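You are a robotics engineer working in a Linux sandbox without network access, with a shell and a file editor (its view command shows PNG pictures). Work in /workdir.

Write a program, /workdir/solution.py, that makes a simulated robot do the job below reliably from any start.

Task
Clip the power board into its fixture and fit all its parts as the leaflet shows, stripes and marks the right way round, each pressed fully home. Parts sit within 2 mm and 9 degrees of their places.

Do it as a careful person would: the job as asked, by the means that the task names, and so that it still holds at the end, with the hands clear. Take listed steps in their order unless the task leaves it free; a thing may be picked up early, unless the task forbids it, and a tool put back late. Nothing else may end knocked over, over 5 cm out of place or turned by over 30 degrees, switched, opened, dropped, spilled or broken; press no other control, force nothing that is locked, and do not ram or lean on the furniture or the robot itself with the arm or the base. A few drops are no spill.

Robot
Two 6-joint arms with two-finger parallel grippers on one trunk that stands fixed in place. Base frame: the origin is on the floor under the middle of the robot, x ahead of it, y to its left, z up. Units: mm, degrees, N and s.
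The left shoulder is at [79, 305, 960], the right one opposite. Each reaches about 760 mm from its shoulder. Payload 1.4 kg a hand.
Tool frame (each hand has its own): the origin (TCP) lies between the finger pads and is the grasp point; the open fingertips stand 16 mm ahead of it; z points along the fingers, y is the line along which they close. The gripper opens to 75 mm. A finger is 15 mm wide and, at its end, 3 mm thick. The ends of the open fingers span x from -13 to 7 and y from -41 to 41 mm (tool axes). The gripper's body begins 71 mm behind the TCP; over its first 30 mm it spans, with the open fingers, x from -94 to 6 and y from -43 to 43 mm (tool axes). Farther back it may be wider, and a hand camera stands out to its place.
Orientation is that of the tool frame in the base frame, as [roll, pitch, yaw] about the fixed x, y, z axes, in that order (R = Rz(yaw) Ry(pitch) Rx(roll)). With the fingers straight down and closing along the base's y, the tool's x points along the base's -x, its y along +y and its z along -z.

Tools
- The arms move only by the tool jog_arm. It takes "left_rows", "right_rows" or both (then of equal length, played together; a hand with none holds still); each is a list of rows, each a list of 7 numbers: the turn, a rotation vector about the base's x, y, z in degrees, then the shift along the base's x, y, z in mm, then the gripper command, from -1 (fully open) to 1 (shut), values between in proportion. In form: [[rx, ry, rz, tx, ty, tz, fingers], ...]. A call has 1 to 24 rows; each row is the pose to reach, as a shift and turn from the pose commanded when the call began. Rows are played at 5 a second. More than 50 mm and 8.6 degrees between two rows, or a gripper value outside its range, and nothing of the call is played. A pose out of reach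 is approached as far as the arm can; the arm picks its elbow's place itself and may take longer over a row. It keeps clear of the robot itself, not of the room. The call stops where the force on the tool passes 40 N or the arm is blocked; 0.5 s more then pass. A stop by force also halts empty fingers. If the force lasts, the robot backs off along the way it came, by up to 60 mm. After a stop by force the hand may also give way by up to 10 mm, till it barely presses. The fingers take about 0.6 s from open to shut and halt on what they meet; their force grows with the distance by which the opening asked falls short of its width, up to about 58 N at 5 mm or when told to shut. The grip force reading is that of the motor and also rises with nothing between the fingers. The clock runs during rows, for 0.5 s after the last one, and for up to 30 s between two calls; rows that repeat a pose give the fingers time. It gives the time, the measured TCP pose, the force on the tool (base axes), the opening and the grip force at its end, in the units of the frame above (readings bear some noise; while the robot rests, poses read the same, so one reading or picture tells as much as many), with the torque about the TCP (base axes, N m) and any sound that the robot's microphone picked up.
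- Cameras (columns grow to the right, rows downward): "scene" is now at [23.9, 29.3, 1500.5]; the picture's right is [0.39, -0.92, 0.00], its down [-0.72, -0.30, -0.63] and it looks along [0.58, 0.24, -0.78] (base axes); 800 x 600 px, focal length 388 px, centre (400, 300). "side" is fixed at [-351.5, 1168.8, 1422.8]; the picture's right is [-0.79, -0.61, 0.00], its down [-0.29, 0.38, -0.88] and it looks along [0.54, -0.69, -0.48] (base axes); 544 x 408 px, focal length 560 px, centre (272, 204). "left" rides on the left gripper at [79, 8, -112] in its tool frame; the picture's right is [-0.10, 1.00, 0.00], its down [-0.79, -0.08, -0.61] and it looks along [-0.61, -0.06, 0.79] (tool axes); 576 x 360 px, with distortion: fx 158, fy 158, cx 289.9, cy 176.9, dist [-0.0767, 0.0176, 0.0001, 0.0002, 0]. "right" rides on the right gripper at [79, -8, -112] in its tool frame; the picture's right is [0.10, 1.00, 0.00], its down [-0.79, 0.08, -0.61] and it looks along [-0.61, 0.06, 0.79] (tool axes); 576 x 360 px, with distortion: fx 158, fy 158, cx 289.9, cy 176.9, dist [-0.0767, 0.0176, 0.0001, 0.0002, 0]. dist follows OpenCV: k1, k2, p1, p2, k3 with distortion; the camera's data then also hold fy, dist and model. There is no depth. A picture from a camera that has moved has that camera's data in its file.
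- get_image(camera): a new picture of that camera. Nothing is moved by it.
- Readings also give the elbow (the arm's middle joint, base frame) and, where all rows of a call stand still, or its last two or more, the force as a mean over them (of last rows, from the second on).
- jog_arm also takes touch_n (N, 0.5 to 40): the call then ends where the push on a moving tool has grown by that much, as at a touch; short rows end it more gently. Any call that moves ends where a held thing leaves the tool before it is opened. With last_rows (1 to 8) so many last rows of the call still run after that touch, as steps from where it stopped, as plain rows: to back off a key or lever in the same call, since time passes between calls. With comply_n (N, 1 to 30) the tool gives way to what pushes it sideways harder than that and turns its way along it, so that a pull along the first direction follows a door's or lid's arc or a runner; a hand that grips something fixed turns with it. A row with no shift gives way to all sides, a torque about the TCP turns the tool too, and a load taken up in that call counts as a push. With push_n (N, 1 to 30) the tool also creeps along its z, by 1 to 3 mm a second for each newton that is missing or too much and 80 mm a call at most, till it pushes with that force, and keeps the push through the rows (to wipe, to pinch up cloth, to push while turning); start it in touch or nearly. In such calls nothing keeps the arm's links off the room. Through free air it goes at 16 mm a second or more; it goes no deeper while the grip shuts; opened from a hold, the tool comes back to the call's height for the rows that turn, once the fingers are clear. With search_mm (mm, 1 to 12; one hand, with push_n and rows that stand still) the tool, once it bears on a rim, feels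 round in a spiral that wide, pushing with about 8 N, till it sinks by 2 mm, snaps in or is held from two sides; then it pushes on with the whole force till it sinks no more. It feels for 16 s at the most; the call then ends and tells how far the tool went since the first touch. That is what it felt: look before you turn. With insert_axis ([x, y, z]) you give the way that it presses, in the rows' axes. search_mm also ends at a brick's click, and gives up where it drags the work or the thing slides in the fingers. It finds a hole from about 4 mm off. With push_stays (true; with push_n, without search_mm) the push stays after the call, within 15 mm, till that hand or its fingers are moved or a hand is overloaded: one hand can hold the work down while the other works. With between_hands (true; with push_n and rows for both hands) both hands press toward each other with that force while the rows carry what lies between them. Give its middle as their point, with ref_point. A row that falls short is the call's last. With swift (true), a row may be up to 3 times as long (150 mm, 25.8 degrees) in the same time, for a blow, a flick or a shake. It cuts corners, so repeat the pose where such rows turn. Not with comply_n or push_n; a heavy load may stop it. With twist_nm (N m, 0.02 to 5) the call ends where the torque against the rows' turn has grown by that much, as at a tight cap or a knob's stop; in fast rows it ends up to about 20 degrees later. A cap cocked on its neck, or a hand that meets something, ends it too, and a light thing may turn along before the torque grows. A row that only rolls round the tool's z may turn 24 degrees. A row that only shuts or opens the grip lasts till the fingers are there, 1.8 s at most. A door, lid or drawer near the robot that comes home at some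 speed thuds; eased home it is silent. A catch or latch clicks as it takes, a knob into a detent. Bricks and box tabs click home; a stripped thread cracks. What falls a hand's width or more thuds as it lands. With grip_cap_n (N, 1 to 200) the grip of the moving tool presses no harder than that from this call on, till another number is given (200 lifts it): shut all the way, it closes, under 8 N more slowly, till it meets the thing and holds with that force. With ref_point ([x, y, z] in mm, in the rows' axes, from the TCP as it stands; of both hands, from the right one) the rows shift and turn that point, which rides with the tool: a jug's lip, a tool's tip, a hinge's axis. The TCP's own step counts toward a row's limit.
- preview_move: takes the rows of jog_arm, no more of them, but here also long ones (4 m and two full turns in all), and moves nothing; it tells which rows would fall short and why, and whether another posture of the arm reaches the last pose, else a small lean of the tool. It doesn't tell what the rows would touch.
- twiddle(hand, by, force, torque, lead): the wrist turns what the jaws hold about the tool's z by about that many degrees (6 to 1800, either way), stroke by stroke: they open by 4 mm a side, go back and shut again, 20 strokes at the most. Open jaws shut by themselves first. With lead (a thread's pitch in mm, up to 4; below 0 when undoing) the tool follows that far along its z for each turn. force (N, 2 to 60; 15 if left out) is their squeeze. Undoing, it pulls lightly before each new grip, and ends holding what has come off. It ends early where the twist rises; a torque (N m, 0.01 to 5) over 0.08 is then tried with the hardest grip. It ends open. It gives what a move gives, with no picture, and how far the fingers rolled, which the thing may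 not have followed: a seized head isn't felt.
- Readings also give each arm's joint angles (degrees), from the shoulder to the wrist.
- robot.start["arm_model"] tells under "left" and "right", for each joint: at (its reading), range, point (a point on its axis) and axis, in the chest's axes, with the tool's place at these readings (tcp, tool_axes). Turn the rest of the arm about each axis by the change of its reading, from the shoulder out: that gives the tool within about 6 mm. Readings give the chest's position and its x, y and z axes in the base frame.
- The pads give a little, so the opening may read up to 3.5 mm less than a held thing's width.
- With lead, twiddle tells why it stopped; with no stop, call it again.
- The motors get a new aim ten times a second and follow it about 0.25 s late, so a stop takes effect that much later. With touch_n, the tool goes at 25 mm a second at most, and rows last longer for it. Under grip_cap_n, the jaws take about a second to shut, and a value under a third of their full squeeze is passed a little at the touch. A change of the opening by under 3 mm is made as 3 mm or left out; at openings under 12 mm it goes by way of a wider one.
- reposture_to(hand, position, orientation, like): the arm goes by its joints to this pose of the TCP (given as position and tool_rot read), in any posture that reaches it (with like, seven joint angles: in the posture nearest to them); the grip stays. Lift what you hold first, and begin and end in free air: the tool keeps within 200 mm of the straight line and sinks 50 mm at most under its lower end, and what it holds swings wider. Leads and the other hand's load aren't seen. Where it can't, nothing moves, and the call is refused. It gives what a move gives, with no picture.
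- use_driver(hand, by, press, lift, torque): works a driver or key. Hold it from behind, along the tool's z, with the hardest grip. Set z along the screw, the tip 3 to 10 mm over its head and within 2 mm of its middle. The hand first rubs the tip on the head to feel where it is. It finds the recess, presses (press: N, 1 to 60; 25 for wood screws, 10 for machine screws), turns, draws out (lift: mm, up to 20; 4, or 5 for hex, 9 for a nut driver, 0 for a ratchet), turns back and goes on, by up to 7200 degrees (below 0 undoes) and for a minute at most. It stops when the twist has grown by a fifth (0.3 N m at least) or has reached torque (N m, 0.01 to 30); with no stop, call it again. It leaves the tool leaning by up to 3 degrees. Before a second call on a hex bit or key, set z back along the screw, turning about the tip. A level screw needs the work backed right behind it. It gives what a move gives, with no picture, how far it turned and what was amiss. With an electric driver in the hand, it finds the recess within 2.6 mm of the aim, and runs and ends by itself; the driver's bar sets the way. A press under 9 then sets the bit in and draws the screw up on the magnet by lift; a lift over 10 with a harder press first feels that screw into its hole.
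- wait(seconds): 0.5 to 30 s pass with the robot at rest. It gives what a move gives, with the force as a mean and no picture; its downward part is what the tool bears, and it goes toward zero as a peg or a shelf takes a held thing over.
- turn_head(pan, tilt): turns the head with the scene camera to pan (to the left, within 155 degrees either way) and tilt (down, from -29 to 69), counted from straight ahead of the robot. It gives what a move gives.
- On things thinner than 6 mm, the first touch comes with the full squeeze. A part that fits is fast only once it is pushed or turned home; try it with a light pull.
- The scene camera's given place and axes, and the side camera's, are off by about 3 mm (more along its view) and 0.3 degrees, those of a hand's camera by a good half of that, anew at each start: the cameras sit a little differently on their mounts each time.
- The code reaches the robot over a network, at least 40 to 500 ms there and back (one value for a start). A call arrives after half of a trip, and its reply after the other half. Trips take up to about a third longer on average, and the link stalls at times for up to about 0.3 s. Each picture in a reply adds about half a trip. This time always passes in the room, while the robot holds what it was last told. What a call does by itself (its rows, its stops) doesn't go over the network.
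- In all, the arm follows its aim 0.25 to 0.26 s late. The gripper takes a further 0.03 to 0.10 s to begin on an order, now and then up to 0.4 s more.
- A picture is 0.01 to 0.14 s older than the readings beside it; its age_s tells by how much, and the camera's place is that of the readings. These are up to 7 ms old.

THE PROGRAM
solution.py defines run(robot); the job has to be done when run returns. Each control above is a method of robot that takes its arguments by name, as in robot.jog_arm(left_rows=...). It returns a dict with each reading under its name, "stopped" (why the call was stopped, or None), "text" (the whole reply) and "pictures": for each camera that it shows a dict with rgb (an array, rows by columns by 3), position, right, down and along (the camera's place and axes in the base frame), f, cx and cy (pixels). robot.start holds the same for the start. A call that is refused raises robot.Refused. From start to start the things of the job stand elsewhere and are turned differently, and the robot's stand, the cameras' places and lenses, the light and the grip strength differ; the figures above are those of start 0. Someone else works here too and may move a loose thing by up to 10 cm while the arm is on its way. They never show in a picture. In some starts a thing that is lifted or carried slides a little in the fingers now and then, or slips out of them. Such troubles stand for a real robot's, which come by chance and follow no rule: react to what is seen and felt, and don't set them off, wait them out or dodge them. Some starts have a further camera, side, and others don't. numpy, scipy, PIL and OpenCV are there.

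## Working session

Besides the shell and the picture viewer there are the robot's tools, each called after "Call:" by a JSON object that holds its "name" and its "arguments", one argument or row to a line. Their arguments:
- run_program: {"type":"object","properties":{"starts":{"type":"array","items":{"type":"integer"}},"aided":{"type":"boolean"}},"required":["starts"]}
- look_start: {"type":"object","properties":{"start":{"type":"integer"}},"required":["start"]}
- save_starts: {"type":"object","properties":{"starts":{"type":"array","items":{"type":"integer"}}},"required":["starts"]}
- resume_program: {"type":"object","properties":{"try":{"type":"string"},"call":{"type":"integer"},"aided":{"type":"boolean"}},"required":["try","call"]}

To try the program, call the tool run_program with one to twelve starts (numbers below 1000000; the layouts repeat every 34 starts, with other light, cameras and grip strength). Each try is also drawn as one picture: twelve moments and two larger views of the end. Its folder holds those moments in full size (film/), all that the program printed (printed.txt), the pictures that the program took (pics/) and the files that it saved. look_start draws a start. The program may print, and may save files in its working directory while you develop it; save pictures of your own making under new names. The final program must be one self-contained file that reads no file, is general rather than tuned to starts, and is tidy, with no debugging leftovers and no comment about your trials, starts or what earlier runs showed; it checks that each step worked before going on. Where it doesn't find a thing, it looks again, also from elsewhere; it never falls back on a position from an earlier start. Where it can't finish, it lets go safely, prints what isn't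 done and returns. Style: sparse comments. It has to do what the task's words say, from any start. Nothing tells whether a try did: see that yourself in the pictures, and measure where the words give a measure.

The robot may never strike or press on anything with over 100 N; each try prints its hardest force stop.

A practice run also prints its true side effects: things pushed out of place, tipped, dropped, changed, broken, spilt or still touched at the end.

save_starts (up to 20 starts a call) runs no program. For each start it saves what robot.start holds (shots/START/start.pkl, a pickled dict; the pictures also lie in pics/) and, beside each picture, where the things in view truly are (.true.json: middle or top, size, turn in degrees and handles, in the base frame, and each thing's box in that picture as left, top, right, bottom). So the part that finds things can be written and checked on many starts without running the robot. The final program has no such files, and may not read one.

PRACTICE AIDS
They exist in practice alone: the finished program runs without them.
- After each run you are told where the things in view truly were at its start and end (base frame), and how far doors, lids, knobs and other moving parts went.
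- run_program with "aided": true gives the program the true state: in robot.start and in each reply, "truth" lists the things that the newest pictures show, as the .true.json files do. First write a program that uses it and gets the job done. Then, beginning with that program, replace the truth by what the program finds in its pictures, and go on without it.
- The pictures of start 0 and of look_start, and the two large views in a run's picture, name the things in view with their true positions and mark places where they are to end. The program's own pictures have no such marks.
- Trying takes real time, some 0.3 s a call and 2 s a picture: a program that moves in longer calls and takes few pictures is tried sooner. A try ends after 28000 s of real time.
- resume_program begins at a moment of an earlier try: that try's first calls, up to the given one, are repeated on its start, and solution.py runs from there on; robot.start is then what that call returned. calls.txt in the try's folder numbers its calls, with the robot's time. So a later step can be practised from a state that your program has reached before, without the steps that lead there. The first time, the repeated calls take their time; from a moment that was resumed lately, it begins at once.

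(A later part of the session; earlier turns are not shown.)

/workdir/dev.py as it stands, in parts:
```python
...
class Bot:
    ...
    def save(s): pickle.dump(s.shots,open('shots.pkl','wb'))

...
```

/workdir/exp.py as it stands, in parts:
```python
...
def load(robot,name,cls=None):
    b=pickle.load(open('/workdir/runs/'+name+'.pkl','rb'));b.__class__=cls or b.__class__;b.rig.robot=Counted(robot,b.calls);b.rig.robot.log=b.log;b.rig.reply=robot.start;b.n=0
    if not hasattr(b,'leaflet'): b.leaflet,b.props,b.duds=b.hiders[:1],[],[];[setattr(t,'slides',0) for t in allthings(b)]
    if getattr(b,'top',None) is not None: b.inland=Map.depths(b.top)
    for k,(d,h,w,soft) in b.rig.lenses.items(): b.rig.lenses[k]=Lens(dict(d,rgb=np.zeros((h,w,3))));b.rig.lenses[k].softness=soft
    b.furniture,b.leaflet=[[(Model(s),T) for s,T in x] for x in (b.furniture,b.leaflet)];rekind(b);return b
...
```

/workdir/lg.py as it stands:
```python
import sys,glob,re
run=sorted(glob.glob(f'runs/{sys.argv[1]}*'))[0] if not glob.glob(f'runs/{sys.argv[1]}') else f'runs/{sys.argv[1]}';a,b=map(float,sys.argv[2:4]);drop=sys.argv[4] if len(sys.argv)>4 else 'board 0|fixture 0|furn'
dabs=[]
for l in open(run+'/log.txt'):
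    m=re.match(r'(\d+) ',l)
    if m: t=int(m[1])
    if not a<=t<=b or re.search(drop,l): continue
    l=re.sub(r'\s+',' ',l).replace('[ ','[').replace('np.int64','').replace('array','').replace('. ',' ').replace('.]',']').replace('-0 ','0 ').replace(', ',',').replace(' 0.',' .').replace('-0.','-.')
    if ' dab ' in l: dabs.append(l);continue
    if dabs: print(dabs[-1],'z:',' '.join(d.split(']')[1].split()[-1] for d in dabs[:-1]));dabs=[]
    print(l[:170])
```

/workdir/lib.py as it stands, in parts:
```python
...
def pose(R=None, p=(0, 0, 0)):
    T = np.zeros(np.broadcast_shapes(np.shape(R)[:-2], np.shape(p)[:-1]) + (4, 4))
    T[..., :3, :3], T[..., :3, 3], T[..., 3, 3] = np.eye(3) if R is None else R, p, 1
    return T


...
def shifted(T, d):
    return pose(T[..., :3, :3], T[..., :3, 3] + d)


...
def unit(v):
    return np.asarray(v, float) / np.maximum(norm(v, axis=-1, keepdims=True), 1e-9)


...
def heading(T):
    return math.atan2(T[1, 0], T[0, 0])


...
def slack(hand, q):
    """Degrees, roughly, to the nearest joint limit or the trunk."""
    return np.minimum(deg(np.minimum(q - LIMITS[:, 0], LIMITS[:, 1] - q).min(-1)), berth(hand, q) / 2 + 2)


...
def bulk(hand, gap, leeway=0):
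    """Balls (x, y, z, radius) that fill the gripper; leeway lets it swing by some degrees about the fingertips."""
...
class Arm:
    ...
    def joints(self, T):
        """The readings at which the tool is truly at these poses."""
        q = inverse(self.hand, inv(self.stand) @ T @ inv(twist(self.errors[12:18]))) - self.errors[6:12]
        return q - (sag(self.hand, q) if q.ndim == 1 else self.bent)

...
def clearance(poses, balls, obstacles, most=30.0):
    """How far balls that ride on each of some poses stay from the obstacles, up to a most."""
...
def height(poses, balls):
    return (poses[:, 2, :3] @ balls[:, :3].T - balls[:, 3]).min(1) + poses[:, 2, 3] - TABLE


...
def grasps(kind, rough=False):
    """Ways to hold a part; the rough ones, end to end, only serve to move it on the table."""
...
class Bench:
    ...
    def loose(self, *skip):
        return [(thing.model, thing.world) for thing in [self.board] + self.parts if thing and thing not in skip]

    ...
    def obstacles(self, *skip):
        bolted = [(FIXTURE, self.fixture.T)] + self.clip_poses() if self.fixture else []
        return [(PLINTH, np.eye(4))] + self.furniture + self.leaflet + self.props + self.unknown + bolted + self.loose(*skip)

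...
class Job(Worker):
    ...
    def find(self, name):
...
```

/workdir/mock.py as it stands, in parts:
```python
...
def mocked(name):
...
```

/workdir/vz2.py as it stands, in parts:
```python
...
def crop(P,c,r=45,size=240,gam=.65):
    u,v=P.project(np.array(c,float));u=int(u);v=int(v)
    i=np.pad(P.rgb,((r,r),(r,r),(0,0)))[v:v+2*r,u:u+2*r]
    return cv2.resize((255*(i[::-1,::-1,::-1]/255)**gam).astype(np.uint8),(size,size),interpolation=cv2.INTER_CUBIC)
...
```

```bash
cd /workdir; cat src/e_grasps.py; grep -n -A14 "^def slack" src/a_geometry.py; grep -n -B1 -A3 "^LIMITS" src/a_geometry.py; grep -n -A28 "^def inverse" src/a_geometry.py; grep -n "transformer" src/b_models.py
```

```text
# ---------------------------------------------------------------- room and grasps

def clearance(poses, balls, obstacles, most=30.0):
    """How far balls that ride on each of some poses stay from the obstacles, up to a most."""
    if len(poses) * len(balls) > 100000:
        return np.concatenate([clearance(half, balls, obstacles, most) for half in np.array_split(poses, 2)])
    P = apply(poses, balls[:, :3]).reshape(-1, 3).astype(np.float32)
    radii = np.tile(balls[:, 3], len(poses))
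    gaps = np.full(len(P), most)
    for model, T in obstacles:
        Q = apply(inv(T), P)
        close = np.flatnonzero((np.abs(Q - model.box.centre) - model.box.half).max(1) - radii < gaps)
        if len(close):
            gaps[close] = np.minimum(gaps[close], model.distance(Q[close]) - radii[close])
    return gaps.reshape(len(poses), -1).min(1) if len(poses) else gaps


def height(poses, balls):
    return (poses[:, 2, :3] @ balls[:, :3].T - balls[:, 3]).min(1) + poses[:, 2, 3] - TABLE


def apart(hand, q, other):
    """Room between the arms' links, at joint angles of one and of the other."""
    gaps = norm(limbs(hand, q)[..., None, :] - limbs(OTHER[hand], other)[..., None, :, :], axis=-1) - 85
    gaps[..., -2:, -2:] = np.inf
    return gaps.min((-1, -2))


def rim(model, T):
    """Small balls on the edges of a thing."""
    P = np.concatenate([model.hull[::len(model.hull) // 24 + 1], model.box.corners * 0.5 + model.middle * 0.5])
    if model.box.half.max() > 50:
        P = np.concatenate([P, [(x, y, -0.8) for x in np.linspace(-100, 100, 11) for y in np.linspace(-65, 65, 8)]])
    return np.c_[apply(T, P), np.zeros(len(P))]


@dataclass
class Grasps:
    """Tool poses in a part's frame, the part's width there, and what each costs."""
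    T: np.ndarray
    width: np.ndarray
    cost: np.ndarray

    def __getitem__(self, which):
        return Grasps(self.T[which], self.width[which], self.cost[which])

    def __len__(self):
        return len(self.T)

    def plus(self, cost):
        """These grasps with a further cost, the cheapest first, without the impossible ones."""
        total = self.cost + cost
        return Grasps(self.T, self.width, total)[np.argsort(total)[:np.isfinite(total).sum()]]

    def sample(self, n):
        return self[draw(self.cost, n)]

    @staticmethod
    def join(sets):
        return Grasps(*(np.concatenate([getattr(s, name) for s in sets]) for name in ("T", "width", "cost")))


CHANCE = np.random.default_rng(0)


def draw(costs, n):
    """Which n to look into: mostly cheap ones."""
    return np.argsort(costs - 0.3 * CHANCE.gumbel(size=len(costs)))[:n]


def tight(gap, least):
    return np.where(gap > least, (2.2 / np.maximum(gap - least + 1.5, 1)) ** 2, np.inf)


def together(hand, givers, takers):
    """The cost of both grippers being on a part, for each pair of grasps."""
    rel = inv(givers.T)[:, None] @ takers.T
    gaps = np.where(rel[..., 2, 2] < 0.6, 8.0, -1.0)
    for a, b in itertools.product(np.unique(givers.width), np.unique(takers.width)):
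        for own, other, count in ((a, b + 10, 16), (a + 6, b, 16), (a, b + 10, None), (a + 6, b, None)):
            which = (gaps > 3) & (givers.width == a)[:, None] & (takers.width == b)
            room = clearance(rel[which], bulk(OTHER[hand], other)[:count], [(gripper(hand, own), np.eye(4))], 8.0)
            gaps[which] = np.minimum(gaps[which], room)
    return tight(gaps, 3)


def weakness(kind, face, T):
    """From 0 for a full grip to over 1 for one that can't be trusted."""
    u, v = (face.across + 1) % 3, (face.across + 2) % 3
    steps = np.linspace(-0.92, 0.92, 12)
    spots = np.tile(face.centre, (144, 1))
    spots[:, [u, v]] += np.array(list(itertools.product(steps, steps))) * face.half[[u, v]]
    x, _, z = np.moveaxis(apply(inv(T), spots), -1, 0)
    touch = (z < 16) & (z > -4) & (x < EDGE) & (x > FINGER[0][1] + 0.9 * (z - 16))
    count = touch.sum(1) + 1e-6
    centre = touch @ spots / count[:, None]
    reach = np.sqrt(np.maximum(touch @ (spots * spots).sum(1) / count - (centre * centre).sum(1), 1e-6))
    narrow = min(face.half[u], face.half[v])
    area = count / 36 * face.half[u] * face.half[v] * max(3.5 / narrow, 1)
    off = norm((centre - kind.model.middle)[:, [k for k in (u, v) if k != 2]], axis=1) * (kind is not BOARD)
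    return (2.0 / reach) ** 2 + (35 / area) ** 2 + (off / 9) ** 2


@lru_cache(None)
def grasps(kind, rough=False):
    """Ways to hold a part; the rough ones, end to end, only serve to move it on the table."""
    sets = []
    for face in (kind.ends, *kind.makeshift) if rough else kind.pinches:
        a, u, v = face.across, (face.across + 1) % 3, (face.across + 2) % 3
        n = 12000 if kind.axis is None and kind is not BOARD else 60000
        turn, flip = CHANCE.uniform(0, 2 * math.pi, n), CHANCE.choice((-1, 1), n)
        y, z = flip[:, None] * np.eye(3)[a], np.outer(np.cos(turn), np.eye(3)[u]) + np.outer(np.sin(turn), np.eye(3)[v])
        x = np.cross(y, z)
        tip = face.centre + CHANCE.uniform(-1, 1, (n, 3)) * np.maximum(face.half, 7) * (np.arange(3) != a)
        T, width = pose(np.stack([x, y, z], -1), tip - 16 * z - 0.75 * x), round(2 * face.half[a])
        cost = np.concatenate([weakness(kind, face, some) for some in np.array_split(T, n // 3000)])
        found = Grasps(T, np.full(n, width), cost + rough)[(cost < 1.3) & (((tip - face.centre) * z).sum(1) < 9)]
        found = found[np.concatenate([clearance(some, bulk("left", width), [(kind.model, np.eye(4))], 1.0) > -1.2
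                                      for some in np.array_split(found.T, n // 3000)])]
        if kind is BOARD:
            found = found.plus(0.1 * tight(height(found.T, bulk("left", width)) + TABLE, 0))
        if kind.axis is not None:
            found.T = pose(about(kind.axis, CHANCE.uniform(0, math.pi, len(found)))) @ found.T
        sets.append(found)
    return Grasps.join(sets)
166:def slack(hand, q):
167-    """Degrees, roughly, to the nearest joint limit or the trunk."""
168-    return np.minimum(deg(np.minimum(q - LIMITS[:, 0], LIMITS[:, 1] - q).min(-1)), berth(hand, q) / 2 + 2)
169-
170-
171-def limbs(hand, q):
172-    """Middles of balls, about 50 mm in radius, that fill an arm from its upper half on; the last two are the hand."""
173-    frames = links(hand, q)
174-    spots = ([(0, 0, 110), (0, 0, 190)], [(0, 0, 0), (-55, 0, 60), (-60, 0, 120), (-60, 0, 180)], [(0, 0, 0)], [(0, 0, 0)],
175-             [(-44, 0, -90), (0, 0, -10)])
176-    return np.concatenate([apply(T, P) for T, P in zip(frames, spots)], -2)
177-
178-
179-def axes(hand, frames):
180-    """Direction of each joint's axis, and a point on it."""
116-
117:LIMITS = rad([[-148, 173], [-88, 118], [28, 175], [-88, 88], [-88, 88], [-118, 118]])
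118-UPPER, FORE, BEND = 264.0, math.hypot(245, 60), math.atan2(60, 245)
119-FLANGE = np.array([44, 0, 166.3])
120-LINK_MASSES = 1.2, 1.0, 0.45, 0.4, 0.6
144:def inverse(hand, T):
145-    """Joint angles for tool poses; out of reach, the elbow comes out beyond its limit."""
146-    s, R = SIDE[hand], T[..., :3, :3]
147-    x, y, z = np.moveaxis(T[..., :3, 3] - R @ FLANGE - (60, s * 300, 960), -1, 0)
148-    turn = np.arctan2(y, x)
149-    M = rz(-turn) @ R
150-    pitch = np.arctan2(M[..., 0, 2], M[..., 2, 2]) % (2 * math.pi)
151-    r, z = np.hypot(x, y) - 20 - 74 * np.sin(pitch), z - 74 * np.cos(pitch)
152-    c = np.clip((r * r + z * z - UPPER ** 2 - FORE ** 2) / (2 * UPPER * FORE), -1, 1)
153-    bend = np.arccos(c)
154-    lift = np.arctan2(r, z) - np.arctan2(FORE * np.sin(bend), UPPER + FORE * c)
155-    return np.stack([-s * turn, lift, bend + BEND, pitch - lift - bend - BEND,
156-                     s * np.arcsin(np.clip(M[..., 1, 2], -1, 1)), -s * np.arctan2(M[..., 1, 0], M[..., 1, 1])], -1)
157-
158-
159-def berth(hand, q):
160-    """Room between a hand and the space round the trunk that the robot keeps it out of."""
161-    balls = np.array([(x, y, -78, 35) for x in (-81, -6) for y in (-30, 30)] + [(-44, 0, -150, 36), (40, 0, -122, 30), (88, 0, -124, 22)])
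162-    beyond = np.abs(apply(forward(hand, q), balls[:, :3]) - (0, 0, 842)) - (166, 445, 38)
163-    return (norm(np.maximum(beyond, 0), axis=-1) - balls[:, 3]).min(-1)
164-
165-
166-def slack(hand, q):
167-    """Degrees, roughly, to the nearest joint limit or the trunk."""
168-    return np.minimum(deg(np.minimum(q - LIMITS[:, 0], LIMITS[:, 1] - q).min(-1)), berth(hand, q) / 2 + 2)
169-
170-
171-def limbs(hand, q):
172-    """Middles of balls, about 50 mm in radius, that fill an arm from its upper half on; the last two are the hand."""
165:def transformer():
442:    "transformer": Kind(transformer(), (43.6, 36.8), (Pinch(1, 9.5, 16.5, (6, 29)), Pinch(0, 21, 7.5, (0, 32))), weight=1.5),
451:    Slot("transformer", (20, 35)),
```

```bash
cd /workdir; cat > t131.py <<'E'
from mock import *
b=mocked('053_start531/state954');b.log=lambda *a:print('   ',*a)
p=b.find('transformer');print(tw(p.T),p.middle)
arm=b.arms['right'];print(arm.errors[:6],deg(arm.errors[6:12]))
for mk in (False,True):
    G=grasps(p.kind,mk) if mk else grasps(p.kind)
    W=p.T@G.T;free=slack('right',arm.joints(W));f25=slack('right',arm.joints(shifted(W,25*UP)));h=np.array([0.]*len(G))
    for w in np.unique(G.width): h[G.width==w]=height(W[G.width==w],bulk('right',w+13))
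    c=clearance(W,bulk('right',50),b.obstacles(p),8.0)
    ok=(h>0)&(np.abs(W[:,2,1])<.45)
    for k in np.flatnonzero(ok)[np.argsort(-free[ok])][:6]: print(mk,G.width[k],free[k].round(1),f25[k].round(1),h[k].round(1),c[k].round(1),W[k,:3,2].round(2)*10,W[k,:3,3],deg(arm.joints(W[k])))
yaw, lean = (g.ravel() for g in np.meshgrid(range(0, 360, 10), range(0, 82, 3)))
for roll in (0,45,90,135,180,-135,-90,-45):
    R=aim(yaw,lean,0*yaw+roll);best=None
    for d in range(-40,120,5):
        point=p.middle*(1,1,0)+(TABLE+15)*UP+d*unit(np.array([685,111,0.]))
        P=pose(R,point-R@(0.75,0,16));free=slack('right',arm.joints(P));h=height(P,bulk('right',10));ok=(free>3)&(h>1.5)
        if ok.any(): k=np.flatnonzero(ok)[0];best=d,yaw[k],lean[k],deg(arm.joints(P[k]))
    print(roll,best)
E
time python t131.py; python - <<'E'
import json,numpy as np
out=[]
for n in range(34):
    seen={}
    for c in ('scene','side','left','right'):
        try:
            for t in json.load(open(f'/workdir/shots/{n}/pics/000_{c}.true.json'))['things']:
                if 'centre' in t and any(k in t['name'] for k in ('header','fuse','choke','capac','relay','termin','transf','regul','board')): seen[t['name'],tuple(t['centre'])]=t
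        except Exception as e: pass
    for (nm,c),t in seen.items(): out.append((round(np.hypot(c[0]-79,abs(c[1])-305)),n,nm,c,t.get('yaw')))
for o in sorted(out)[::-1][:14]: print(o)
E
```

```text
[ 769.  -192.9  744.2    0.3   -0.3 -169.9] [ 768.9 -192.9  760.2]
[-7.6  2.   8.   0.  -0.  -0. ] [ 0.6 -0.   0.4 -2.2  1.4 -3.4]
False 33 8.6 9.2 3.3 -5.8 [ 8.5  1.5 -5. ] [ 750.8 -196.   775.6] [ 7.6 81.5 36.6  3.8 -3.   2.3]
False 33 8.6 9.2 3.4 -5.7 [ 8.6  1.5 -4.9] [ 753.4 -195.6  778.2] [ 7.6 81.5 36.6  2.8 -3.   2.3]
False 33 4.8 5.3 3.9 -5.2 [ 8.5  1.5 -5.1] [ 753.1 -195.6  775.3] [ 7.6 83.3 32.7  6.2 -3.   2.2]
False 33 4.3 4.9 3.9 -5.2 [ 8.5  1.5 -5.1] [ 752.8 -195.7  774.7] [ 7.6 83.5 32.3  6.7 -3.   2.2]
False 33 4.2 4.9 2.3 -6.8 [ 8.6  1.5 -5. ] [ 756.  -195.1  776.2] [ 7.6 83.8 32.1  5.4 -3.   2.3]
False 33 3.2 3.8 2.4 -6.7 [ 8.3  1.5 -5.3] [ 749.5 -196.3  769.4] [ 7.6 84.1 31.2  8.6 -3.   2.2]
0 (-20, np.int64(10), np.int64(54), array([ 7.6, 82.1, 33.6, 11.9, -3. ,  2.3]))
45 (15, np.int64(320), np.int64(51), array([ 9.2, 87.1, 34. , -1.6, 16.2, 64.9]))
90 None
135 None
180 None
-135 None
-90 None
-45 (25, np.int64(50), np.int64(57), array([  6.7,  90.3,  31.4,  -6.7, -18. , -53.7]))
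(708, 8, 'finned regulator', (727.0, 20.0, 751.0), -120.0)
(694, 21, 'transformer', (764.0, -194.0, 759.0), -170.0)
(688, 13, 'power board', (715.0, 42.0, 765.0), 77.0)
(666, 30, 'transformer', (720.0, -126.0, 759.0), -171.0)
(660, 2, 'small capacitor', (694.0, -66.0, 748.0), -51.0)
(659, 26, 'small capacitor', (706.0, -103.0, 748.0), -36.0)
(653, 30, 'signal header', (675.0, -37.0, 746.0), -46.0)
(651, 12, 'signal header', (712.0, -151.0, 746.0), 108.0)
(644, 31, 'large capacitor', (653.0, 12.0, 752.0), 80.0)
(644, 16, 'power board', (720.0, 242.0, 767.0), -144.0)
(639, 23, 'transformer', (653.0, -25.0, 759.0), -4.0)
(633, 30, 'small capacitor', (679.0, 104.0, 748.0), -15.0)
(627, 9, 'transformer', (680.0, -126.0, 759.0), -99.0)
(626, 24, 'small capacitor', (684.0, -143.0, 748.0), -175.0)
real	0m5.690s
user	0m9.092s
sys	0m0.226s
```

```bash
cd /workdir; cat > t131.py <<'E'
from mock import *
b=mocked('053_start531/state954');b.log=lambda *a:print('   ',*a)
p=b.find('transformer');arm=b.arms['right']
G=grasps(p.kind);W=p.T@G.T;free=slack('right',arm.joints(W));h=height(W,bulk('right',46));ok=(h>0)&(free>1);print(ok.sum(),len(G))
W=W[ok]
for nm,L in (('furn',b.furniture),('leaf',b.leaflet),('prop',b.props),('unk',b.unknown),('loose',b.loose(p)),('fix',[(FIXTURE,b.fixture.T)])):
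    for m,T in L:
        c=clearance(W,bulk('right',46),[(m,T)],30.0)
        if c.min()<12: print(nm,T[:3,3],deg(heading(T)),m.box.half,m.box.centre,c)
print(b.fixture.T[:3,3])
E
time python t131.py; python -c "
from PIL import Image
im=Image.open('/workdir/runs/053_start531/film/00_0s.png');print(im.size)
im=Image.open('/workdir/shots/21/pics/000_scene.png').crop((330,150,630,400)).resize((900,750),Image.BICUBIC);im.save('/workdir/v/l21.png')"
```

```text
6 16699
furn [ 545.6 -208.3  740. ] -79.46479103992196 [100.  90.   9.] [0. 0. 9.] [-5.7 -5.2 -6.8 -6.7 -5.2 -5.8]
[511.3  90.5 751.1]
(640, 400)
real	0m1.880s
user	0m2.542s
sys	0m0.326s
```

View /workdir/v/l21.png

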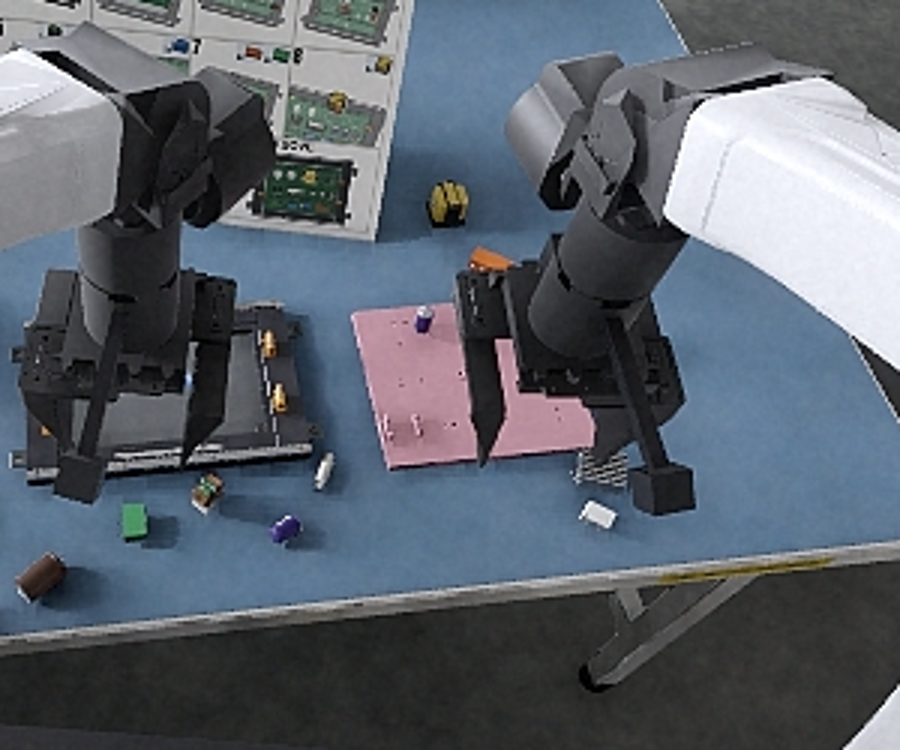

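```bash
cd /workdir; python lg.py 053_start531 614 712 'board 0|fixture 0|furn|weigh' | cut -c1-130; echo ...; python lg.py 053_start531 788 1000 'board 0|fixture 0|furn|weigh' | cut -c1-170; python - <<'E'
import pickle,numpy as np
np.set_printoptions(precision=1,suppress=True,linewidth=200)
f=open('runs/053_start531/replies.pkl','rb');R=[]
while True:
    try: R.append(pickle.load(f))
    except EOFError: break
for i,(k,kw,r) in enumerate(R):
    if 'passed its limit' in r['text']:
        for k2,kw2,r2 in R[i-4:i+2]:
            print(k2,r2.get('t'),{a:(len(v),np.array(v[0]),np.array(v[-1])) for a,v in kw2.items() if 'rows' in a},r2.get('left_position'),r2.get('left_force'),r2.get('left_finger_gap'),r2['stopped'])
E
```

```text
614 see 88 l header .95 351 .97 
614 sits True 0 [-.7 -.3 0 .4 1.2 -.5] 56 
614 == 9 fit the fuse call 226 cpu 197 MB 230 
629 see 89 r fuse .63 109 .81 [-2 -3 2 0 0 -1] 
629 plan fuse 1.53 left ((38),([0 ,3.4,13.8,117.1,117.1,-19.5])) 
647 see 90 l fuse .82 217 .95 [3 1 0 0 0 -1] 
652 see 91 l fuse .74 195 .95 [0 0 0 0 0 0] 
660 seize left True 36.9 38 [-2.1 0 0 0 .5 .1] 
675 see 93 r fuse .76 53 .86 [0 -3 -2 0 0 1] 
675 see 94 l fuse .46 -33 .65 [0 0 0 0 0 0] 
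675 see 95 l fuse .54 -6 .84 [-3 -36 23 -2 3 -2] 
675 see 96 l fuse .47 -24 .11 [-3 -36 23 -2 3 -2] 
699 see 99 r fuse .87 56 .7 [0 0 0 -1 2 0] 
699 see 100 l fuse .31 -64 -.09 [0 0 0 0 0 0] 
699 see 101 l fuse .31 -63 -.01 [0 0 0 0 0 0] 
699 see 102 l fuse .42 -49 -.01 [0 0 0 0 0 0] 
710 see 104 r fuse .69 78 .88 [0 12 4 2 0 1] 
710 see 105 l fuse .25 -3 .73 [0 0 0 0 0 0] 
710 see 106 l fuse .36 0 .77 [0 0 0 0 0 0] 
710 see 107 l fuse .1 -9 .64 [0 0 0 0 0 0] 
...
802 see 130 r fuse .57 -3 -.5 [0 0 0 0 0 0] 
802 see 131 r fuse .81 13 .19 [0 0 0 0 0 0] 
802 see 132 l fuse .37 -19 -.13 [0 0 0 0 0 0] 
802 see 133 l fuse .14 -22 .48 [0 0 0 0 0 0] 
802 see 134 l fuse .78 11 .81 [0 0 0 0 0 0] 
813 see 136 r fuse .62 77 .82 [10 -2 -35 -19 0 -5] 
813 see 137 l fuse .7 18 -.05 [0 0 0 0 0 0] 
813 see 138 l fuse .59 20 .73 [0 0 0 0 0 0] 
813 see 139 l fuse .53 10 .69 [0 0 0 0 0 0] 
813 gauged [5.5 23 -26.7 98 87 -37.4] moved [2.1 11.6 -9.2 19.4 -2.3 5.2] 
813 plan fuse 1.26 inf None 
823 see 141 l fuse .41 -38 .13 
823 see 142 l fuse .39 -44 .04 
823 shift 1.76 
844 dab 3 [-1 -1.1 .1] [-.3 -.7 0 -3.9] -3.7  z: -3.7 -3.7
848 see 147 l fuse .88 -19 -.3 [0 0 0 0 0 0] 
848 dab 99 [0 0 0] [0 0 0] False  z: 
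848 !! ['stopped in row 3 (left hand): the force on the tool passed its limit at 80 N (the readings are from after the stop); the commanded pose is now the mea'] 
850 TROUBLE the left hand was stopped @insert.snap_in.poke [23 78 29 85 -2 24] [8 52 72 42 -35 91] 
863 see 148 l fuse .56 24 -.27 [0 0 0 0 0 0] 
863 see 149 l fuse .62 168 .4 [0 0 0 0 0 0] 
863 ident 150 [501.7 104.7] fuse 314 M0.17 m0.63 p0.42 | 
876 see 151 l fuse .67 159 .89 [2 5 -3 0 0 -4] 
876 plan fuse 1.58 left ((38),([0 ,2.2,14.2,126 ,126 ,-2.8])) 
880 see 152 l fuse .93 209 .97 [-4 1 0 0 0 -1] 
884 see 153 l fuse .88 184 .95 [0 0 0 0 0 0] 
891 seize left True 36.9 38 [-.9 0 0 0 .1 .2] 
910 see 155 r fuse .8 183 .93 [0 -2 -4 0 -3 1] 
910 see 156 l fuse .92 99 .28 [-1 4 -2 0 0 0] 
910 see 157 l fuse .9 106 .35 [-1 4 -2 0 0 0] 
921 see 159 r fuse .93 179 .87 [-1 -2 0 0 -1 1] 
921 see 160 l fuse .75 80 .64 [0 0 0 0 0 0] 
921 see 161 l fuse .54 69 .85 [0 0 0 0 0 0] 
921 gauged [0.9 -1.1 18.8 -128.2 -126 6.4] moved [0.1 2.1 -5 .3 -3 1.1] 
921 plan fuse .2 inf None 
933 see 163 l fuse .75 124 .94 
933 see 164 l fuse .73 123 .95 
933 shift 1.35 
get_image None {} None None None None
jog_arm 846.2 {'left_rows': (1, array([ 0. ,  0. ,  0. ,  0. ,  0. ,  0. , -0.3]), array([ 0. ,  0. ,  0. ,  0. ,  0. ,  0. , -0.3]))} [466.5, 102.1, 772.0] [0.1, 0.1, 1.0] 49.8 None
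jog_arm 848.1 {'left_rows': (5, array([-1. , -2.2, -0.2,  6.2, -5.7, 27.5, -0.3]), array([-0.5, -0.4, -0.3, -0.3, -8.1, 48.3, -0.3]))} [468.0, 97.5, 816.6] [-2.1, 1.8, 0.8] 49.8 None
get_image None {} None None None None
jog_arm 850.5 {'left_rows': (6, array([  3. ,   6.9,   0.1, -16.7,  20.1, -40.7,   0.7]), array([  4.3,  10.2,   0. , -23.6,  37.4, -65.8,   0.7]))} [456.1, 105.7, 774.6] [1.3, 0.9, -0.3] 9.6 stopped in row 3 (left hand): the force on the tool passed its limit at 80 N (the readings are from after the stop); the commanded pose is now the measured one
jog_arm 852.5 {'left_rows': (5, array([-0.4, -0.9, -0.3, -0.3, -6.4, 17.9,  0.7]), array([  2.2,   5.4,  -0.3, -22.6,  -0.3, -21.6,   0.7]))} [450.9, 99.9, 770.6] [5.1, -1.8, 6.9] 9.6 None
```

```bash
cd /workdir; grep -n -A52 "^def fit" src/c_vision.py | cut -d- -f2- ; grep -n -A4 "def convincing" src/c_vision.py; python lg.py 053_start525 1990 2420 'board 0|fixture 0|furn|weigh|see ' | cut -c1-150; echo; python lg.py 053_start533 2780 3060 'board 0|fixture 0|furn|weigh|see ' | cut -c1-150
```

```text
307:def fit(picture, model, T, cov, scales=(1.5, 0.7, 0, 0), start=None):
    """The pose of a model that best explains a picture, given a pose T that is known with covariance cov."""
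    information, prior = np.linalg.inv(cov), inv(picture.camera) @ T
    result = Estimate(T if start is None else start, cov)
    for scale in scales:
        comparison = Comparison(picture, model, result.T, scale, 1 if scale > 1 else 2)
        if comparison.count < 12:
            return Estimate(T, cov)
        found, H = comparison.refine(prior, information)
        result = Estimate(picture.camera @ found, np.linalg.inv(H + information))
    return Estimate(result.T, result.cov, *comparison.verdict(), comparison)


def squash(img):
    return img / np.sqrt((img * img).sum(2, keepdims=True) + 150)


def shades(rgb):
    """Two channels of hue, which light and shadow leave alone, and a weak one of brightness."""
    r, g, b = np.moveaxis(np.asarray(rgb, np.float32), -1, 0)
    total = np.maximum(r + g + b, 0) + 45
    return np.stack([230 * (r - g) / total, 135 * (r + g - 2 * b) / total, 32 * np.log(total)], -1)


def rides_along(first, second, place):
    """Whether the pink around a place has moved with the camera from one picture to the next."""
    def pink(picture, uv):
        hue = (shades(blur(picture.rgb.astype(np.float32), 1))[..., 0] / 15).clip(-0.3, 1)
        hue[grow(np.isfinite(nearest(picture, (0, 0, picture.lens.width, picture.lens.height))), 5)] = np.nan
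        return cv2.remap(hue, uv[None].astype(np.float32), None, cv2.INTER_NEAREST, borderValue=np.nan)

    spots = place + [(x, y, 0) for x in range(-80, 81, 2) for y in range(-80, 81, 2)]
    here, there = first.project(spots), second.project(spots)
    before = pink(first, here)
    return np.nansum((pink(second, there) - before) ** 2 - (pink(second, here) - before) ** 2) > 0


def correlate(img, template):
    return cv2.matchTemplate(img, template.astype(np.float32), cv2.TM_CCORR)


class Search:
    """Tries many poses of a thing around one place in a picture."""

    def __init__(self, picture, place, size, reach, normal=UP, grain=0.05):
        self.picture, self.lens, self.normal = picture, picture.lens, normal
        centre = apply(inv(picture.camera), place)
        self.box = u0, v0, u1, v1 = self.lens.window(pose(None, centre), Solid("black", *[size + reach] * 2, min(size / 3, 15)), 6)
        self.usable = min(u1 - u0, v1 - v0) > 16
        if not self.usable:
            return
        per_mm = self.lens.f / centre[2]
        self.scale = np.clip(min(grain * size, 4) * per_mm, 0.4, 4)
302:    def convincing(self, least):
303-        edges = self.gain > 600 * (least - 0.55) or self.presence > least + 0.15
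304-        return self.striking or edges and self.match + min(self.presence, 0.8) / 2 > least + 0.3 and self.presence > 0.2
305-
306-
2011 gauged [5.9 -1.5 43.3 -178.4 21.7 7.9] moved [0 .6 -3 -1.4 -3.3 -33.4] 
2011 plan large capacitor .17 inf None 
2029 shift .85 
2100 dab 12 [0.8 .6 .3] [-.7 -.3 .3 2.8] 3.52  z: 3.8 3.7 3.8 3.5 3.5 3.3 3.3 3.2 3 3.1 2.9
2102 press 17 [1.2 .7 19.7] [-32.9 36.6 3.2] 
2103 press 23 [-.8 .2 26.1] [-33.4 34.6 2.3] 
2104 press 27 [0.3 -.5 28.5] [-33.4 34.1 1.8] 
2106 press 31 [1.3 -.6 28.2] [-33.2 34.4 2.3] 
2110 press 0 [-1.8 .2 0 ] [-32.3 37.5 3.9] 
2110 shift 1.16 
2117 dab 13 [1.1 .6 .3] [0.7 -.3 .3 2.6] 3.52  z: 
2118 press 17 [1.1 -.3 20.7] [-31.4 36.4 3.2] 
2120 press 23 [-.3 .3 21 ] [-31.3 36.3 3.3] 
2121 press 27 [0.4 -.1 27.8] [-32.4 33.3 -.6] 
2122 press 31 [-.7 .3 27 ] [-32.5 32.9 -.8] 
2123 press 35 [-.5 .5 29.1] [-32.2 33.4 0 ] 
2128 press 0 [-3.9 .9 .3] [-30.2 35.1 1 ] 
2128 shift 1.2 
2133 dab 14 [-1.4 1.5 -.3] [-2.7 .5 -.4 2.7] 3.52  z: 
2135 press 17 [0.3 .7 19.6] [-33.8 37 3.2] 
2136 press 23 [-.8 1 25.3] [-34.3 35.3 2.5] 
2137 press 27 [-.3 -.5 28.5] [-35.1 33.8 -1.1] 
2138 press 31 [-1.9 .3 27 ] [-34.8 34.2 .9] 
2140 press 35 [0.9 .4 31.9] [-35.2 34.4 .4] 
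2144 press 0 [-2.8 2.1 .4] [-33.9 35.5 .7] 
2144 shift 1.31 
2150 dab 15 [1.4 1 .9] [1 -.1 .9 2.1] 3.46  z: 
2151 press 17 [-.3 .7 19 ] [-30.7 36.4 2.5] 
2153 press 23 [0.2 .1 21.8] [-30.4 36.6 3.3] 
2154 press 27 [-1.1 .6 27.8] [-31.9 32.8 -1.6] 
2155 press 31 [-.5 .9 28.3] [-31.8 33.3 -1.4] 
2156 press 35 [-.3 .8 32.8] [-32 33.2 -1 ] 
2161 press 0 [-1.9 1.9 -.6] [-30.5 35.6 1 ] 
2161 shift 1.52 
2168 dab 16 [1.5 1.2 -.7] [0.1 .5 -.7 2.3] 3.46  z: 
2170 press 17 [1.3 .6 20.9] [-31 36.5 2.4] 
2171 press 23 [-.1 .9 24.7] [-31.5 34.8 2 ] 
2172 press 27 [-.6 .7 28.5] [-31.9 34.6 .8] 
2173 press 31 [-.5 .5 27.5] [-31.7 35 2 ] 
2178 press 0 [2.4 -1.7 -1 ] [-29.5 37.6 4.5] 
2178 shift 1.29 
2181 TROUBLE the large capacitor doesn't go in @go_on_to.fill.fit_part 
2211 gauged [4.5 -2.6 39.5 -171.9 48.4 9.8] moved [1.8 -.6 3.7 -.5 -1.3 17.6] 
2211 plan large capacitor .18 inf None 
2223 shift .69 
2246 dab 4 [0.4 -.7 -.1] [-.3 -1.2 -.1 4.8] 5.57  z: 5.2 5.6 4.9
2248 press 17 [-.8 -.4 19.2] [-31.8 35.1 6.3] 
2249 press 23 [-.7 -1.4 22.6] [-32.2 34.8 6.3] 
2250 press 27 [-.1 -.4 26.6] [-33 32.6 4.2] 
2251 press 31 [-.4 -.6 28 ] [-33.4 32.9 4.7] 
2255 press 0 [-.1 .7 -.1] [-31.3 33.7 3.5] 
2255 shift .87 
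2297 dab 11 [0.3 -.4 .2] [0.6 -1.5 .1 4 ] 4.88  z: 4.8 4.9 4.8 4.8 4.6 4.4
2298 press 17 [-1 -.8 17.8] [-31.3 34.9 5.3] 
2300 press 23 [1.4 -1.4 25.9] [-32.3 32.4 3.7] 
2301 press 27 [-1.3 -.6 29 ] [-32.6 31.5 .9] 
2302 press 31 [1.3 -.7 28.8] [-32.1 32.8 4.1] 
2306 press 0 [-.7 .5 -1.4] [-30.7 32.9 2 ] 
2306 shift 1.58 
2312 dab 12 [0.2 -.1 .2] [-1.3 -.8 .1 3.9] 4.88  z: 
2314 press 17 [0.5 -.6 20 ] [-33.4 35.6 5.7] 
2315 press 23 [-.2 1.5 24.4] [-33.9 33.9 4.9] 
2316 press 27 [0.2 -.1 27.2] [-34.5 32.3 1.6] 
2317 press 31 [-.6 1.3 27.6] [-34.4 32.6 2.7] 
2322 press 0 [-2.8 .3 .3] [-32.9 34.7 3.1] 
2322 shift 1.98 
2324 TROUBLE the large capacitor doesn't go in @go_on_to.fill.fit_part 
2340 ident 567 [313 111.3] 
2349 ident 570 [313 111.3] 
2349 TROUBLE the large capacitor is not where it was @set_aside.put_down.check 
2361 plan large capacitor 1.88 left ((25),([8.9,2.4,5.7,9 ,-68.7,13.1])) 
2371 seize left True 23.5 25 [0 -.1 0 0 0 0 ] 

2781 gauged [11.9 2.3 3.8 6.8 -72.6 10.3] moved [-1 .9 1.4 .9 .4 117.7] 
2781 plan large capacitor inf 3.38 None 
2794 shift 2.47 
2811 gauged [9.9 .3 3.9 2.5 -70.4 6.2] moved [2.2 1.1 -.5 1.2 -2.2 5.5] 
2811 plan large capacitor inf 3.36 None 
2832 shift 1.76 
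2844 seize right True 23.6 25 [0 -.2 -.2 0 0 .1] 
2864 gauged [2.4 -10.8 35.7 -104.4 89.6 54.7] moved [1.3 -2.5 -.9 .1 -2.3 -1 ] 
2864 plan large capacitor 2.34 inf None 
2873 shift 2.19 
2907 dab 5 [-1.5 1 -.1] [1.8 -.1 -.1 .4] 1.38  z: 1.4 1.4 1.1 .8
2908 press 17 [-1.4 -.4 19.5] [-64.8 33.7 -1.4] 
2910 press 23 [0.6 1.5 23.9] [-65.7 32.9 .9] 
2910 !! ['stopped in row 3 (right hand): the arm was blocked; the commanded pose is now the measured one'] 
2914 press 0 [-3.1 -2 .7] [-65.4 32.8 -3.8] 
2914 shift 3.8 
2917 TROUBLE the large capacitor doesn't go in @go_on_to.fill.fit_part 
2945 gauged [0.6 15.7 7.5 40.5 -43.8 81 ] moved [-.1 4.8 43 178.5 11.8 -1.8] 
2945 plan large capacitor inf 1.44 None 
2963 shift 1.35 
2971 seize left True 23.6 25 [0.2 -.2 -.3 .4 -.1 .1] 
2990 gauged [-3.7 1.9 39.5 164.6 -36.1 40.2] moved [-.1 .5 -1 .6 -.8 3.4] 
2990 plan large capacitor .19 inf None 
3015 shift 1.05 
```

```bash
cd /workdir; python lg.py 053_start534 450 760 'board 0|fixture 0|furn|weigh|see ' | cut -c1-150; echo ...;  python lg.py 053_start534 1498 2200 'board 0|fixture 0|furn|weigh|belongs' | cut -c1-110 | head -70
```

```text
450 ident 69 [483.4 -244.6] header 579 M0.35 m0.96 p0.94 | 
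450 == 8 fit the header call 180 cpu 166 MB 237 
457 plan header 1.45 right ((24),([3.9,0 ,21.4,174.6,0 ,-43.7])) 
466 seize right True 23.0 24 [0 -.4 0 .2 0 .5] 
466 prise header 24 1.0 
478 drags False 
487 gauged [1.6 .3 20.8 175.4 -1.2 -33.6] moved [-.5 .3 .3 1.5 6.4 .4] 
487 plan header inf inf None 
517 ident 82 [400.3 29.5] header 1196 M0.50 m0.97 p0.99 | fuse 463 M0.28 m0.97 p0.92 | 
534 TROUBLE the header has to be gripped anew @attempt.go_on_to.fill 
539 plan header 2.21 left ((24),([-12.9,0 ,18.4,0 ,130.7,0 ])) 
554 seize left True 23.0 24 [0 1.2 0 .1 0 .3] 
575 plan header .87 left ((24),([-7.9,0 ,20 ,0 ,132.6,0 ])) 
584 seize left True 23.0 24 [0 .9 0 0 0 .3] 
636 gauged [-7 -.1 19.7 .1 133.1 .4] moved [-.3 -.1 -.3 -.3 -.5 0 ] 
636 plan header .24 inf None 
653 TROUBLE the left hand doesn't get to where it should @insert.travel.arrive [40 47 77 17 -8 -38] [-74 12 86 72 0 1] 
674 plan header .85 left ((24),([-8.2,0 ,20.4,0 ,131.6,0 ])) 
682 seize left True 23.0 24 [0 -.3 0 .1 0 -.1] 
718 gauged [-9.2 .1 19.8 -1.1 132 .2] moved [1.9 -.2 .4 .2 -.5 -.9] 
718 plan header .22 inf None 
734 TROUBLE the left hand doesn't get to where it should @insert.travel.arrive [34 38 90 -1 -24 -10] [-74 11 87 72 0 1] 
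734 plan header .22 inf None 
744 TROUBLE the left hand doesn't get to where it should @insert.travel.arrive [33 41 87 2 -26 -15] [-74 11 87 72 0 1] 
744 plan header .22 inf None 
753 TROUBLE the left hand doesn't get to where it should @insert.travel.arrive [32 45 84 5 -29 -21] [-74 11 87 72 0 1] 
...
1498 see 292 l small cap .9 152 .95 
1498 sits True 4 [0.3 .5 .2 0 .7 .1] 91 
1498 see 293 l fuse .86 459 .91 
1498 sits True 1 [-1.2 1.1 2.3 0 -.5 0 ] 40 
1498 see 294 l small cap .9 342 .94 
1498 sits True 3 [0.6 -.5 0 -.1 -.6 -.5] 379 
1498 == 13 fit the relay call 745 cpu 307 MB 257 
1514 see 295 r relay .07 -663 -.01 [0 0 0 0 0 0] 
1514 see 296 r relay .09 -667 -.01 [0 0 0 0 0 0] 
1514 ident 297 [376.4 -37.5] 
1520 see 298 r relay .06 -688 -.01 [0 0 0 0 0 0] 
1520 see 299 r relay .06 -688 -.01 [0 0 0 0 0 0] 
1520 ident 300 [376.4 -37.5] 
1520 TROUBLE the relay is not where it was @fill.fit_part.check 
1529 see 301 l relay .84 188 .72 [0 -1 0 0 -1 0] 
1529 plan relay .43 left ((13),([-2.4,0 ,25.5,0 ,169.8,0 ])) 
1532 see 302 l relay .85 99 .61 [0 0 0 0 0 -1] 
1534 see 303 l relay .84 120 .68 [0 0 0 0 0 0] 
1537 seize left True 12.2 13 [0 -1.2 0 -.2 0 -.2] 
1557 see 306 r relay .9 233 .97 [-1 0 1 0 1 1] 
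1557 see 307 l relay .9 75 .61 [0 0 0 0 0 0] 
1557 see 308 l relay .9 76 .6 [0 0 0 0 0 0] 
1557 gauged [-.2 0 24.9 .9 168.4 -.3] moved [-.6 0 .9 .2 1.2 .6] 
1557 plan relay .14 inf None 
1568 see 310 l relay .87 158 .86 
1568 see 311 l relay .87 152 .86 
1568 shift .17 
1596 dab 5 [-1.6 -1.6 0 ] [-.9 -.3 -.1 .5] 6.08  z: 6.1 6.2 6 6
1600 see 318 l relay .85 253 .85 
1600 sits True 5 [-1.7 -.7 1 -2.8 1.8 -.3] 185 
1600 see 319 l choke .75 257 .91 
1600 sits True 2 [-1.4 -1.6 1.7 -2.9 1.3 -.7] 40 
1600 see 320 l fuse .92 175 .96 
1600 sits True 1 [-.3 .2 .9 0 -1.1 -1.1] 40 
1600 see 321 l small cap .88 98 .9 
1600 sits True 3 [-.2 0 .3 .5 .9 .1] 452 
1600 == 14 fit the relay call 798 cpu 323 MB 257 
1621 ident 323 [379.6 -236.6] transfor 1882 M0.31 m0.87 p0.96 | 
1630 ident 324 [486.6 -34.6] 
1640 ident 325 [486.6 -34.6] 
1646 ident 326 [534.5 -37.2] 
1650 ident 327 [534.5 -37.2] 
1655 ident 328 [423.4 -1.1] 
1664 ident 329 [423.4 -1.1] 
1671 ident 330 [370 -34.6] relay 391 M0.16 m0.65 p0.73 | 
1679 ident 331 [370 -34.6] relay 357 M0.15 m0.87 p0.77 | 
1687 see 332 r relay .33 -377 -.03 [0 0 0 0 0 0] 
1687 see 333 r relay .34 -374 -.05 [0 0 0 0 0 0] 
1687 ident 334 [373.2 -36.3] 
1697 see 335 r relay .31 -399 -.05 [0 0 0 0 0 0] 
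1697 see 336 r relay .31 -398 -.05 [0 0 0 0 0 0] 
1697 ident 337 [373.2 -36.3] 
1697 TROUBLE the relay is not where it was @fill.fit_part.check 
1727 ident 339 [487.9 -34.7] 
1735 ident 340 [487.9 -34.7] 
1740 ident 341 [534.6 -36.9] fuse 173 M0.14 m0.81 p0.45 | 
1748 ident 342 [534.6 -36.9] 
1755 ident 343 [423.5 -1.1] 
1763 ident 344 [423.5 -1.1] 
1770 ident 345 [370.9 -35.3] relay 224 M0.10 m0.89 p0.78 | 
1779 ident 346 [370.9 -35.3] 
1799 ident 347 [568.6 146.4] 
1811 ident 348 [568.6 146.4] 
1824 ident 349 [567.6 23.1] 
1828 ident 350 [567.6 23.1] 
1833 ident 351 [483.3 5.1] 
1845 ident 352 [483.3 5.1] 
1857 ident 353 [563.9 64.7] 
1863 ident 354 [563.9 64.7] 
1873 ident 355 [596.4 -35 ] 
```

```bash
cd /workdir; python - <<'E'
import pickle,numpy as np,glob
from PIL import Image
np.set_printoptions(precision=1,suppress=True,linewidth=200)
d='runs/053_start534/'
ims=[]
for n in (295,330,331,335):
    f=pickle.load(open(d+f'fit{n:03d}.pkl','rb'));ims.append(np.array(Image.open(d+f['file'])))
Image.fromarray(np.vstack([np.hstack(ims[:2]),np.hstack(ims[2:])])).save('v/r534.png')
f=open(d+'replies.pkl','rb');R=[]
while True:
    try: R.append(pickle.load(f))
    except EOFError: break
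for k2,kw2,r2 in R:
    if 638<(r2.get('t') or 0)<656 or 722<(r2.get('t') or 0)<736: print(k2,r2.get('t'),{a:(len(v),np.array(v[-1])) for a,v in kw2.items() if 'rows' in a},r2.get('left_position'),r2.get('left_force'),r2.get('left_finger_gap'),r2['stopped'],[l[:120] for l in r2['text'].split('\n') if 'short' in l or 'reach' in l or 'clear' in l])
E
python lg.py 053_start534 576 740 'furn|weigh' | cut -c1-110 | tail -42
```

```text
jog_arm 642.9 {'right_rows': (24, array([ -53.5,  -12.1,    9.3, -393.1, -524. ,  144.1,    0. ]))} [477.0, -83.0, 889.6] [0.2, 0.3, -0.7] 23.0 None []
jog_arm 646.0 {'left_rows': (12, array([ -17.7,   31. ,  -20. ,   42.5,   51. , -129.2,    1. ]))} [531.0, -40.7, 803.0] [-0.8, 1.6, 2.4] 23.0 None []
reposture_to 646.9 {} [532.2, -41.1, 804.5] [2.2, -1.1, -1.0] 23.0 None []
jog_arm 648.3 {'left_rows': (4, array([  2. ,   2.6,   0.3,  -4.2,  12.4, -26.5,   1. ]))} [534.0, -39.1, 802.7] [-2.2, 1.1, 3.0] 23.0 None []
jog_arm 649.5 {'left_rows': (3, array([ 0.9,  1.2,  0.2, -5.3,  4.4, -9.2,  1. ]))} [534.7, -39.3, 802.4] [-1.9, 0.8, 4.3] 23.0 None []
jog_arm 650.9 {'left_rows': (4, array([ 1.2,  1.3, -0.2, -8.7, -2.5, -8. ,  1. ]))} [533.8, -42.0, 802.0] [-1.6, 1.2, 4.9] 23.0 None []
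jog_arm 653.2 {'left_rows': (8, array([ 10.4, -19.1,   8.4,  -8.9, -42.8,  97. ,   1. ]))} [504.1, -67.9, 847.7] [1.0, -0.8, -0.8] 23.0 None []
reposture_to 654.5 {} [503.9, -66.8, 845.7] [0.2, -0.3, -0.2] 23.0 None []
jog_arm 724.2 {'right_rows': (20, array([ -54.5,  -10. ,   14. , -386.2, -517.5,  179.4,    0. ]))} [479.4, -75.5, 885.9] [0.9, -0.8, -0.7] 23.0 None []
jog_arm 727.2 {'left_rows': (12, array([  16.3,   -3. ,  -31.1,   44.2,   47.7, -115.2,    1. ]))} [524.4, -38.0, 803.0] [-3.5, 1.2, 4.5] 23.0 None []
reposture_to 728.1 {} [524.3, -39.0, 804.8] [0.2, 0.4, 0.3] 23.0 None []
jog_arm 729.3 {'left_rows': (3, array([  3.9,   1.5,   0.5,  -7.7,   7.3, -30.1,   1. ]))} [524.1, -39.9, 802.9] [-2.3, 0.0, 4.8] 23.0 None []
jog_arm 730.5 {'left_rows': (3, array([ 0.7,  0.6,  0.4, -2.2,  0.8, -5.3,  1. ]))} [524.6, -41.6, 802.7] [-3.6, 1.0, 5.8] 23.0 None []
jog_arm 731.8 {'left_rows': (3, array([ 0.8,  0.9,  1.1,  0.7,  8.6, -8.1,  1. ]))} [527.1, -39.7, 802.2] [-3.9, 1.2, 6.3] 23.0 None []
jog_arm 734.0 {'left_rows': (8, array([-12. ,  -1. ,  22.5, -20.1, -46.5, 135.3,   1. ]))} [496.0, -66.0, 886.4] [0.4, 0.9, 0.1] 23.0 None []
reposture_to 734.8 {} [495.1, -65.5, 885.0] [-0.5, 1.3, -0.2] 23.0 None []
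581 see 90 l header .9 152 .98 [0 0 0 0 1 0] 
582 see 91 l header .9 173 .97 [0 0 0 0 0 0] 
584 seize left True 23.0 24 [0 .9 0 0 0 .3] 
601 see 92 r board .76 2816 .62 
601 see 93 l board .79 1897 .87 
601 see 94 r header .75 84 .89 [0 0 0 0 2 0] 
601 see 95 l header .91 118 .96 [0 0 0 0 -1 0] 
601 see 96 l header .9 117 .96 [0 0 0 0 -1 0] 
621 see 97 r board .53 -550 .2 
621 see 98 r header .51 35 .81 [1 0 0 0 -2 0] 
621 see 99 l header .95 119 .57 [0 0 0 0 0 0] 
621 see 100 l header .95 122 .57 [0 0 0 0 0 0] 
636 see 101 r board .59 122 .37 
636 see 102 r header .84 -1 .86 [-2 -1 2 0 0 0] 
636 see 103 l header .95 61 .99 [0 0 0 0 0 0] 
636 see 104 l header .96 81 .98 [0 0 0 0 0 0] 
636 gauged [-7 -.1 19.7 .1 133.1 .4] moved [-.3 -.1 -.3 -.3 -.5 0 ] 
636 plan header .24 inf None 
653 TROUBLE the left hand doesn't get to where it should @insert.travel.arrive [40 47 77 17 -8 -38] [-74 12 86
664 see 105 l header .97 264 .97 [0 -1 0 0 -4 -1] 
670 see 106 l header .95 459 .96 [0 0 0 1 3 1] 
674 see 107 l header .93 617 .99 [0 0 0 -1 0 0] 
674 plan header .85 left ((24),([-8.2,0 ,20.4,0 ,131.6,0 ])) 
678 see 108 l header .97 300 .99 [0 0 0 0 0 0] 
680 see 109 l header .97 320 .99 [0 0 0 0 0 0] 
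682 seize left True 23.0 24 [0 -.3 0 .1 0 -.1] 
699 see 110 r board .59 855 .3 
699 see 111 l board .78 1841 .83 
699 see 112 r header .76 88 .6 [-2 -1 -5 2 0 1] 
699 see 113 l header .93 156 .98 [0 1 -4 1 -2 -1] 
699 see 114 l header .93 158 .98 [0 1 -4 1 -2 -1] 
718 see 115 r board .5 -486 .22 
718 see 116 r header .63 89 .77 [-1 1 0 1 2 1] 
718 see 117 l header .76 -1 .98 [1 0 0 0 0 0] 
718 see 118 l header .0 0 .0 [1 0 0 0 0 0] 
718 gauged [-9.2 .1 19.8 -1.1 132 .2] moved [1.9 -.2 .4 .2 -.5 -.9] 
718 plan header .22 inf None 
734 TROUBLE the left hand doesn't get to where it should @insert.travel.arrive [34 38 90 -1 -24 -10] [-74 11 8
734 plan header .22 inf None 
```

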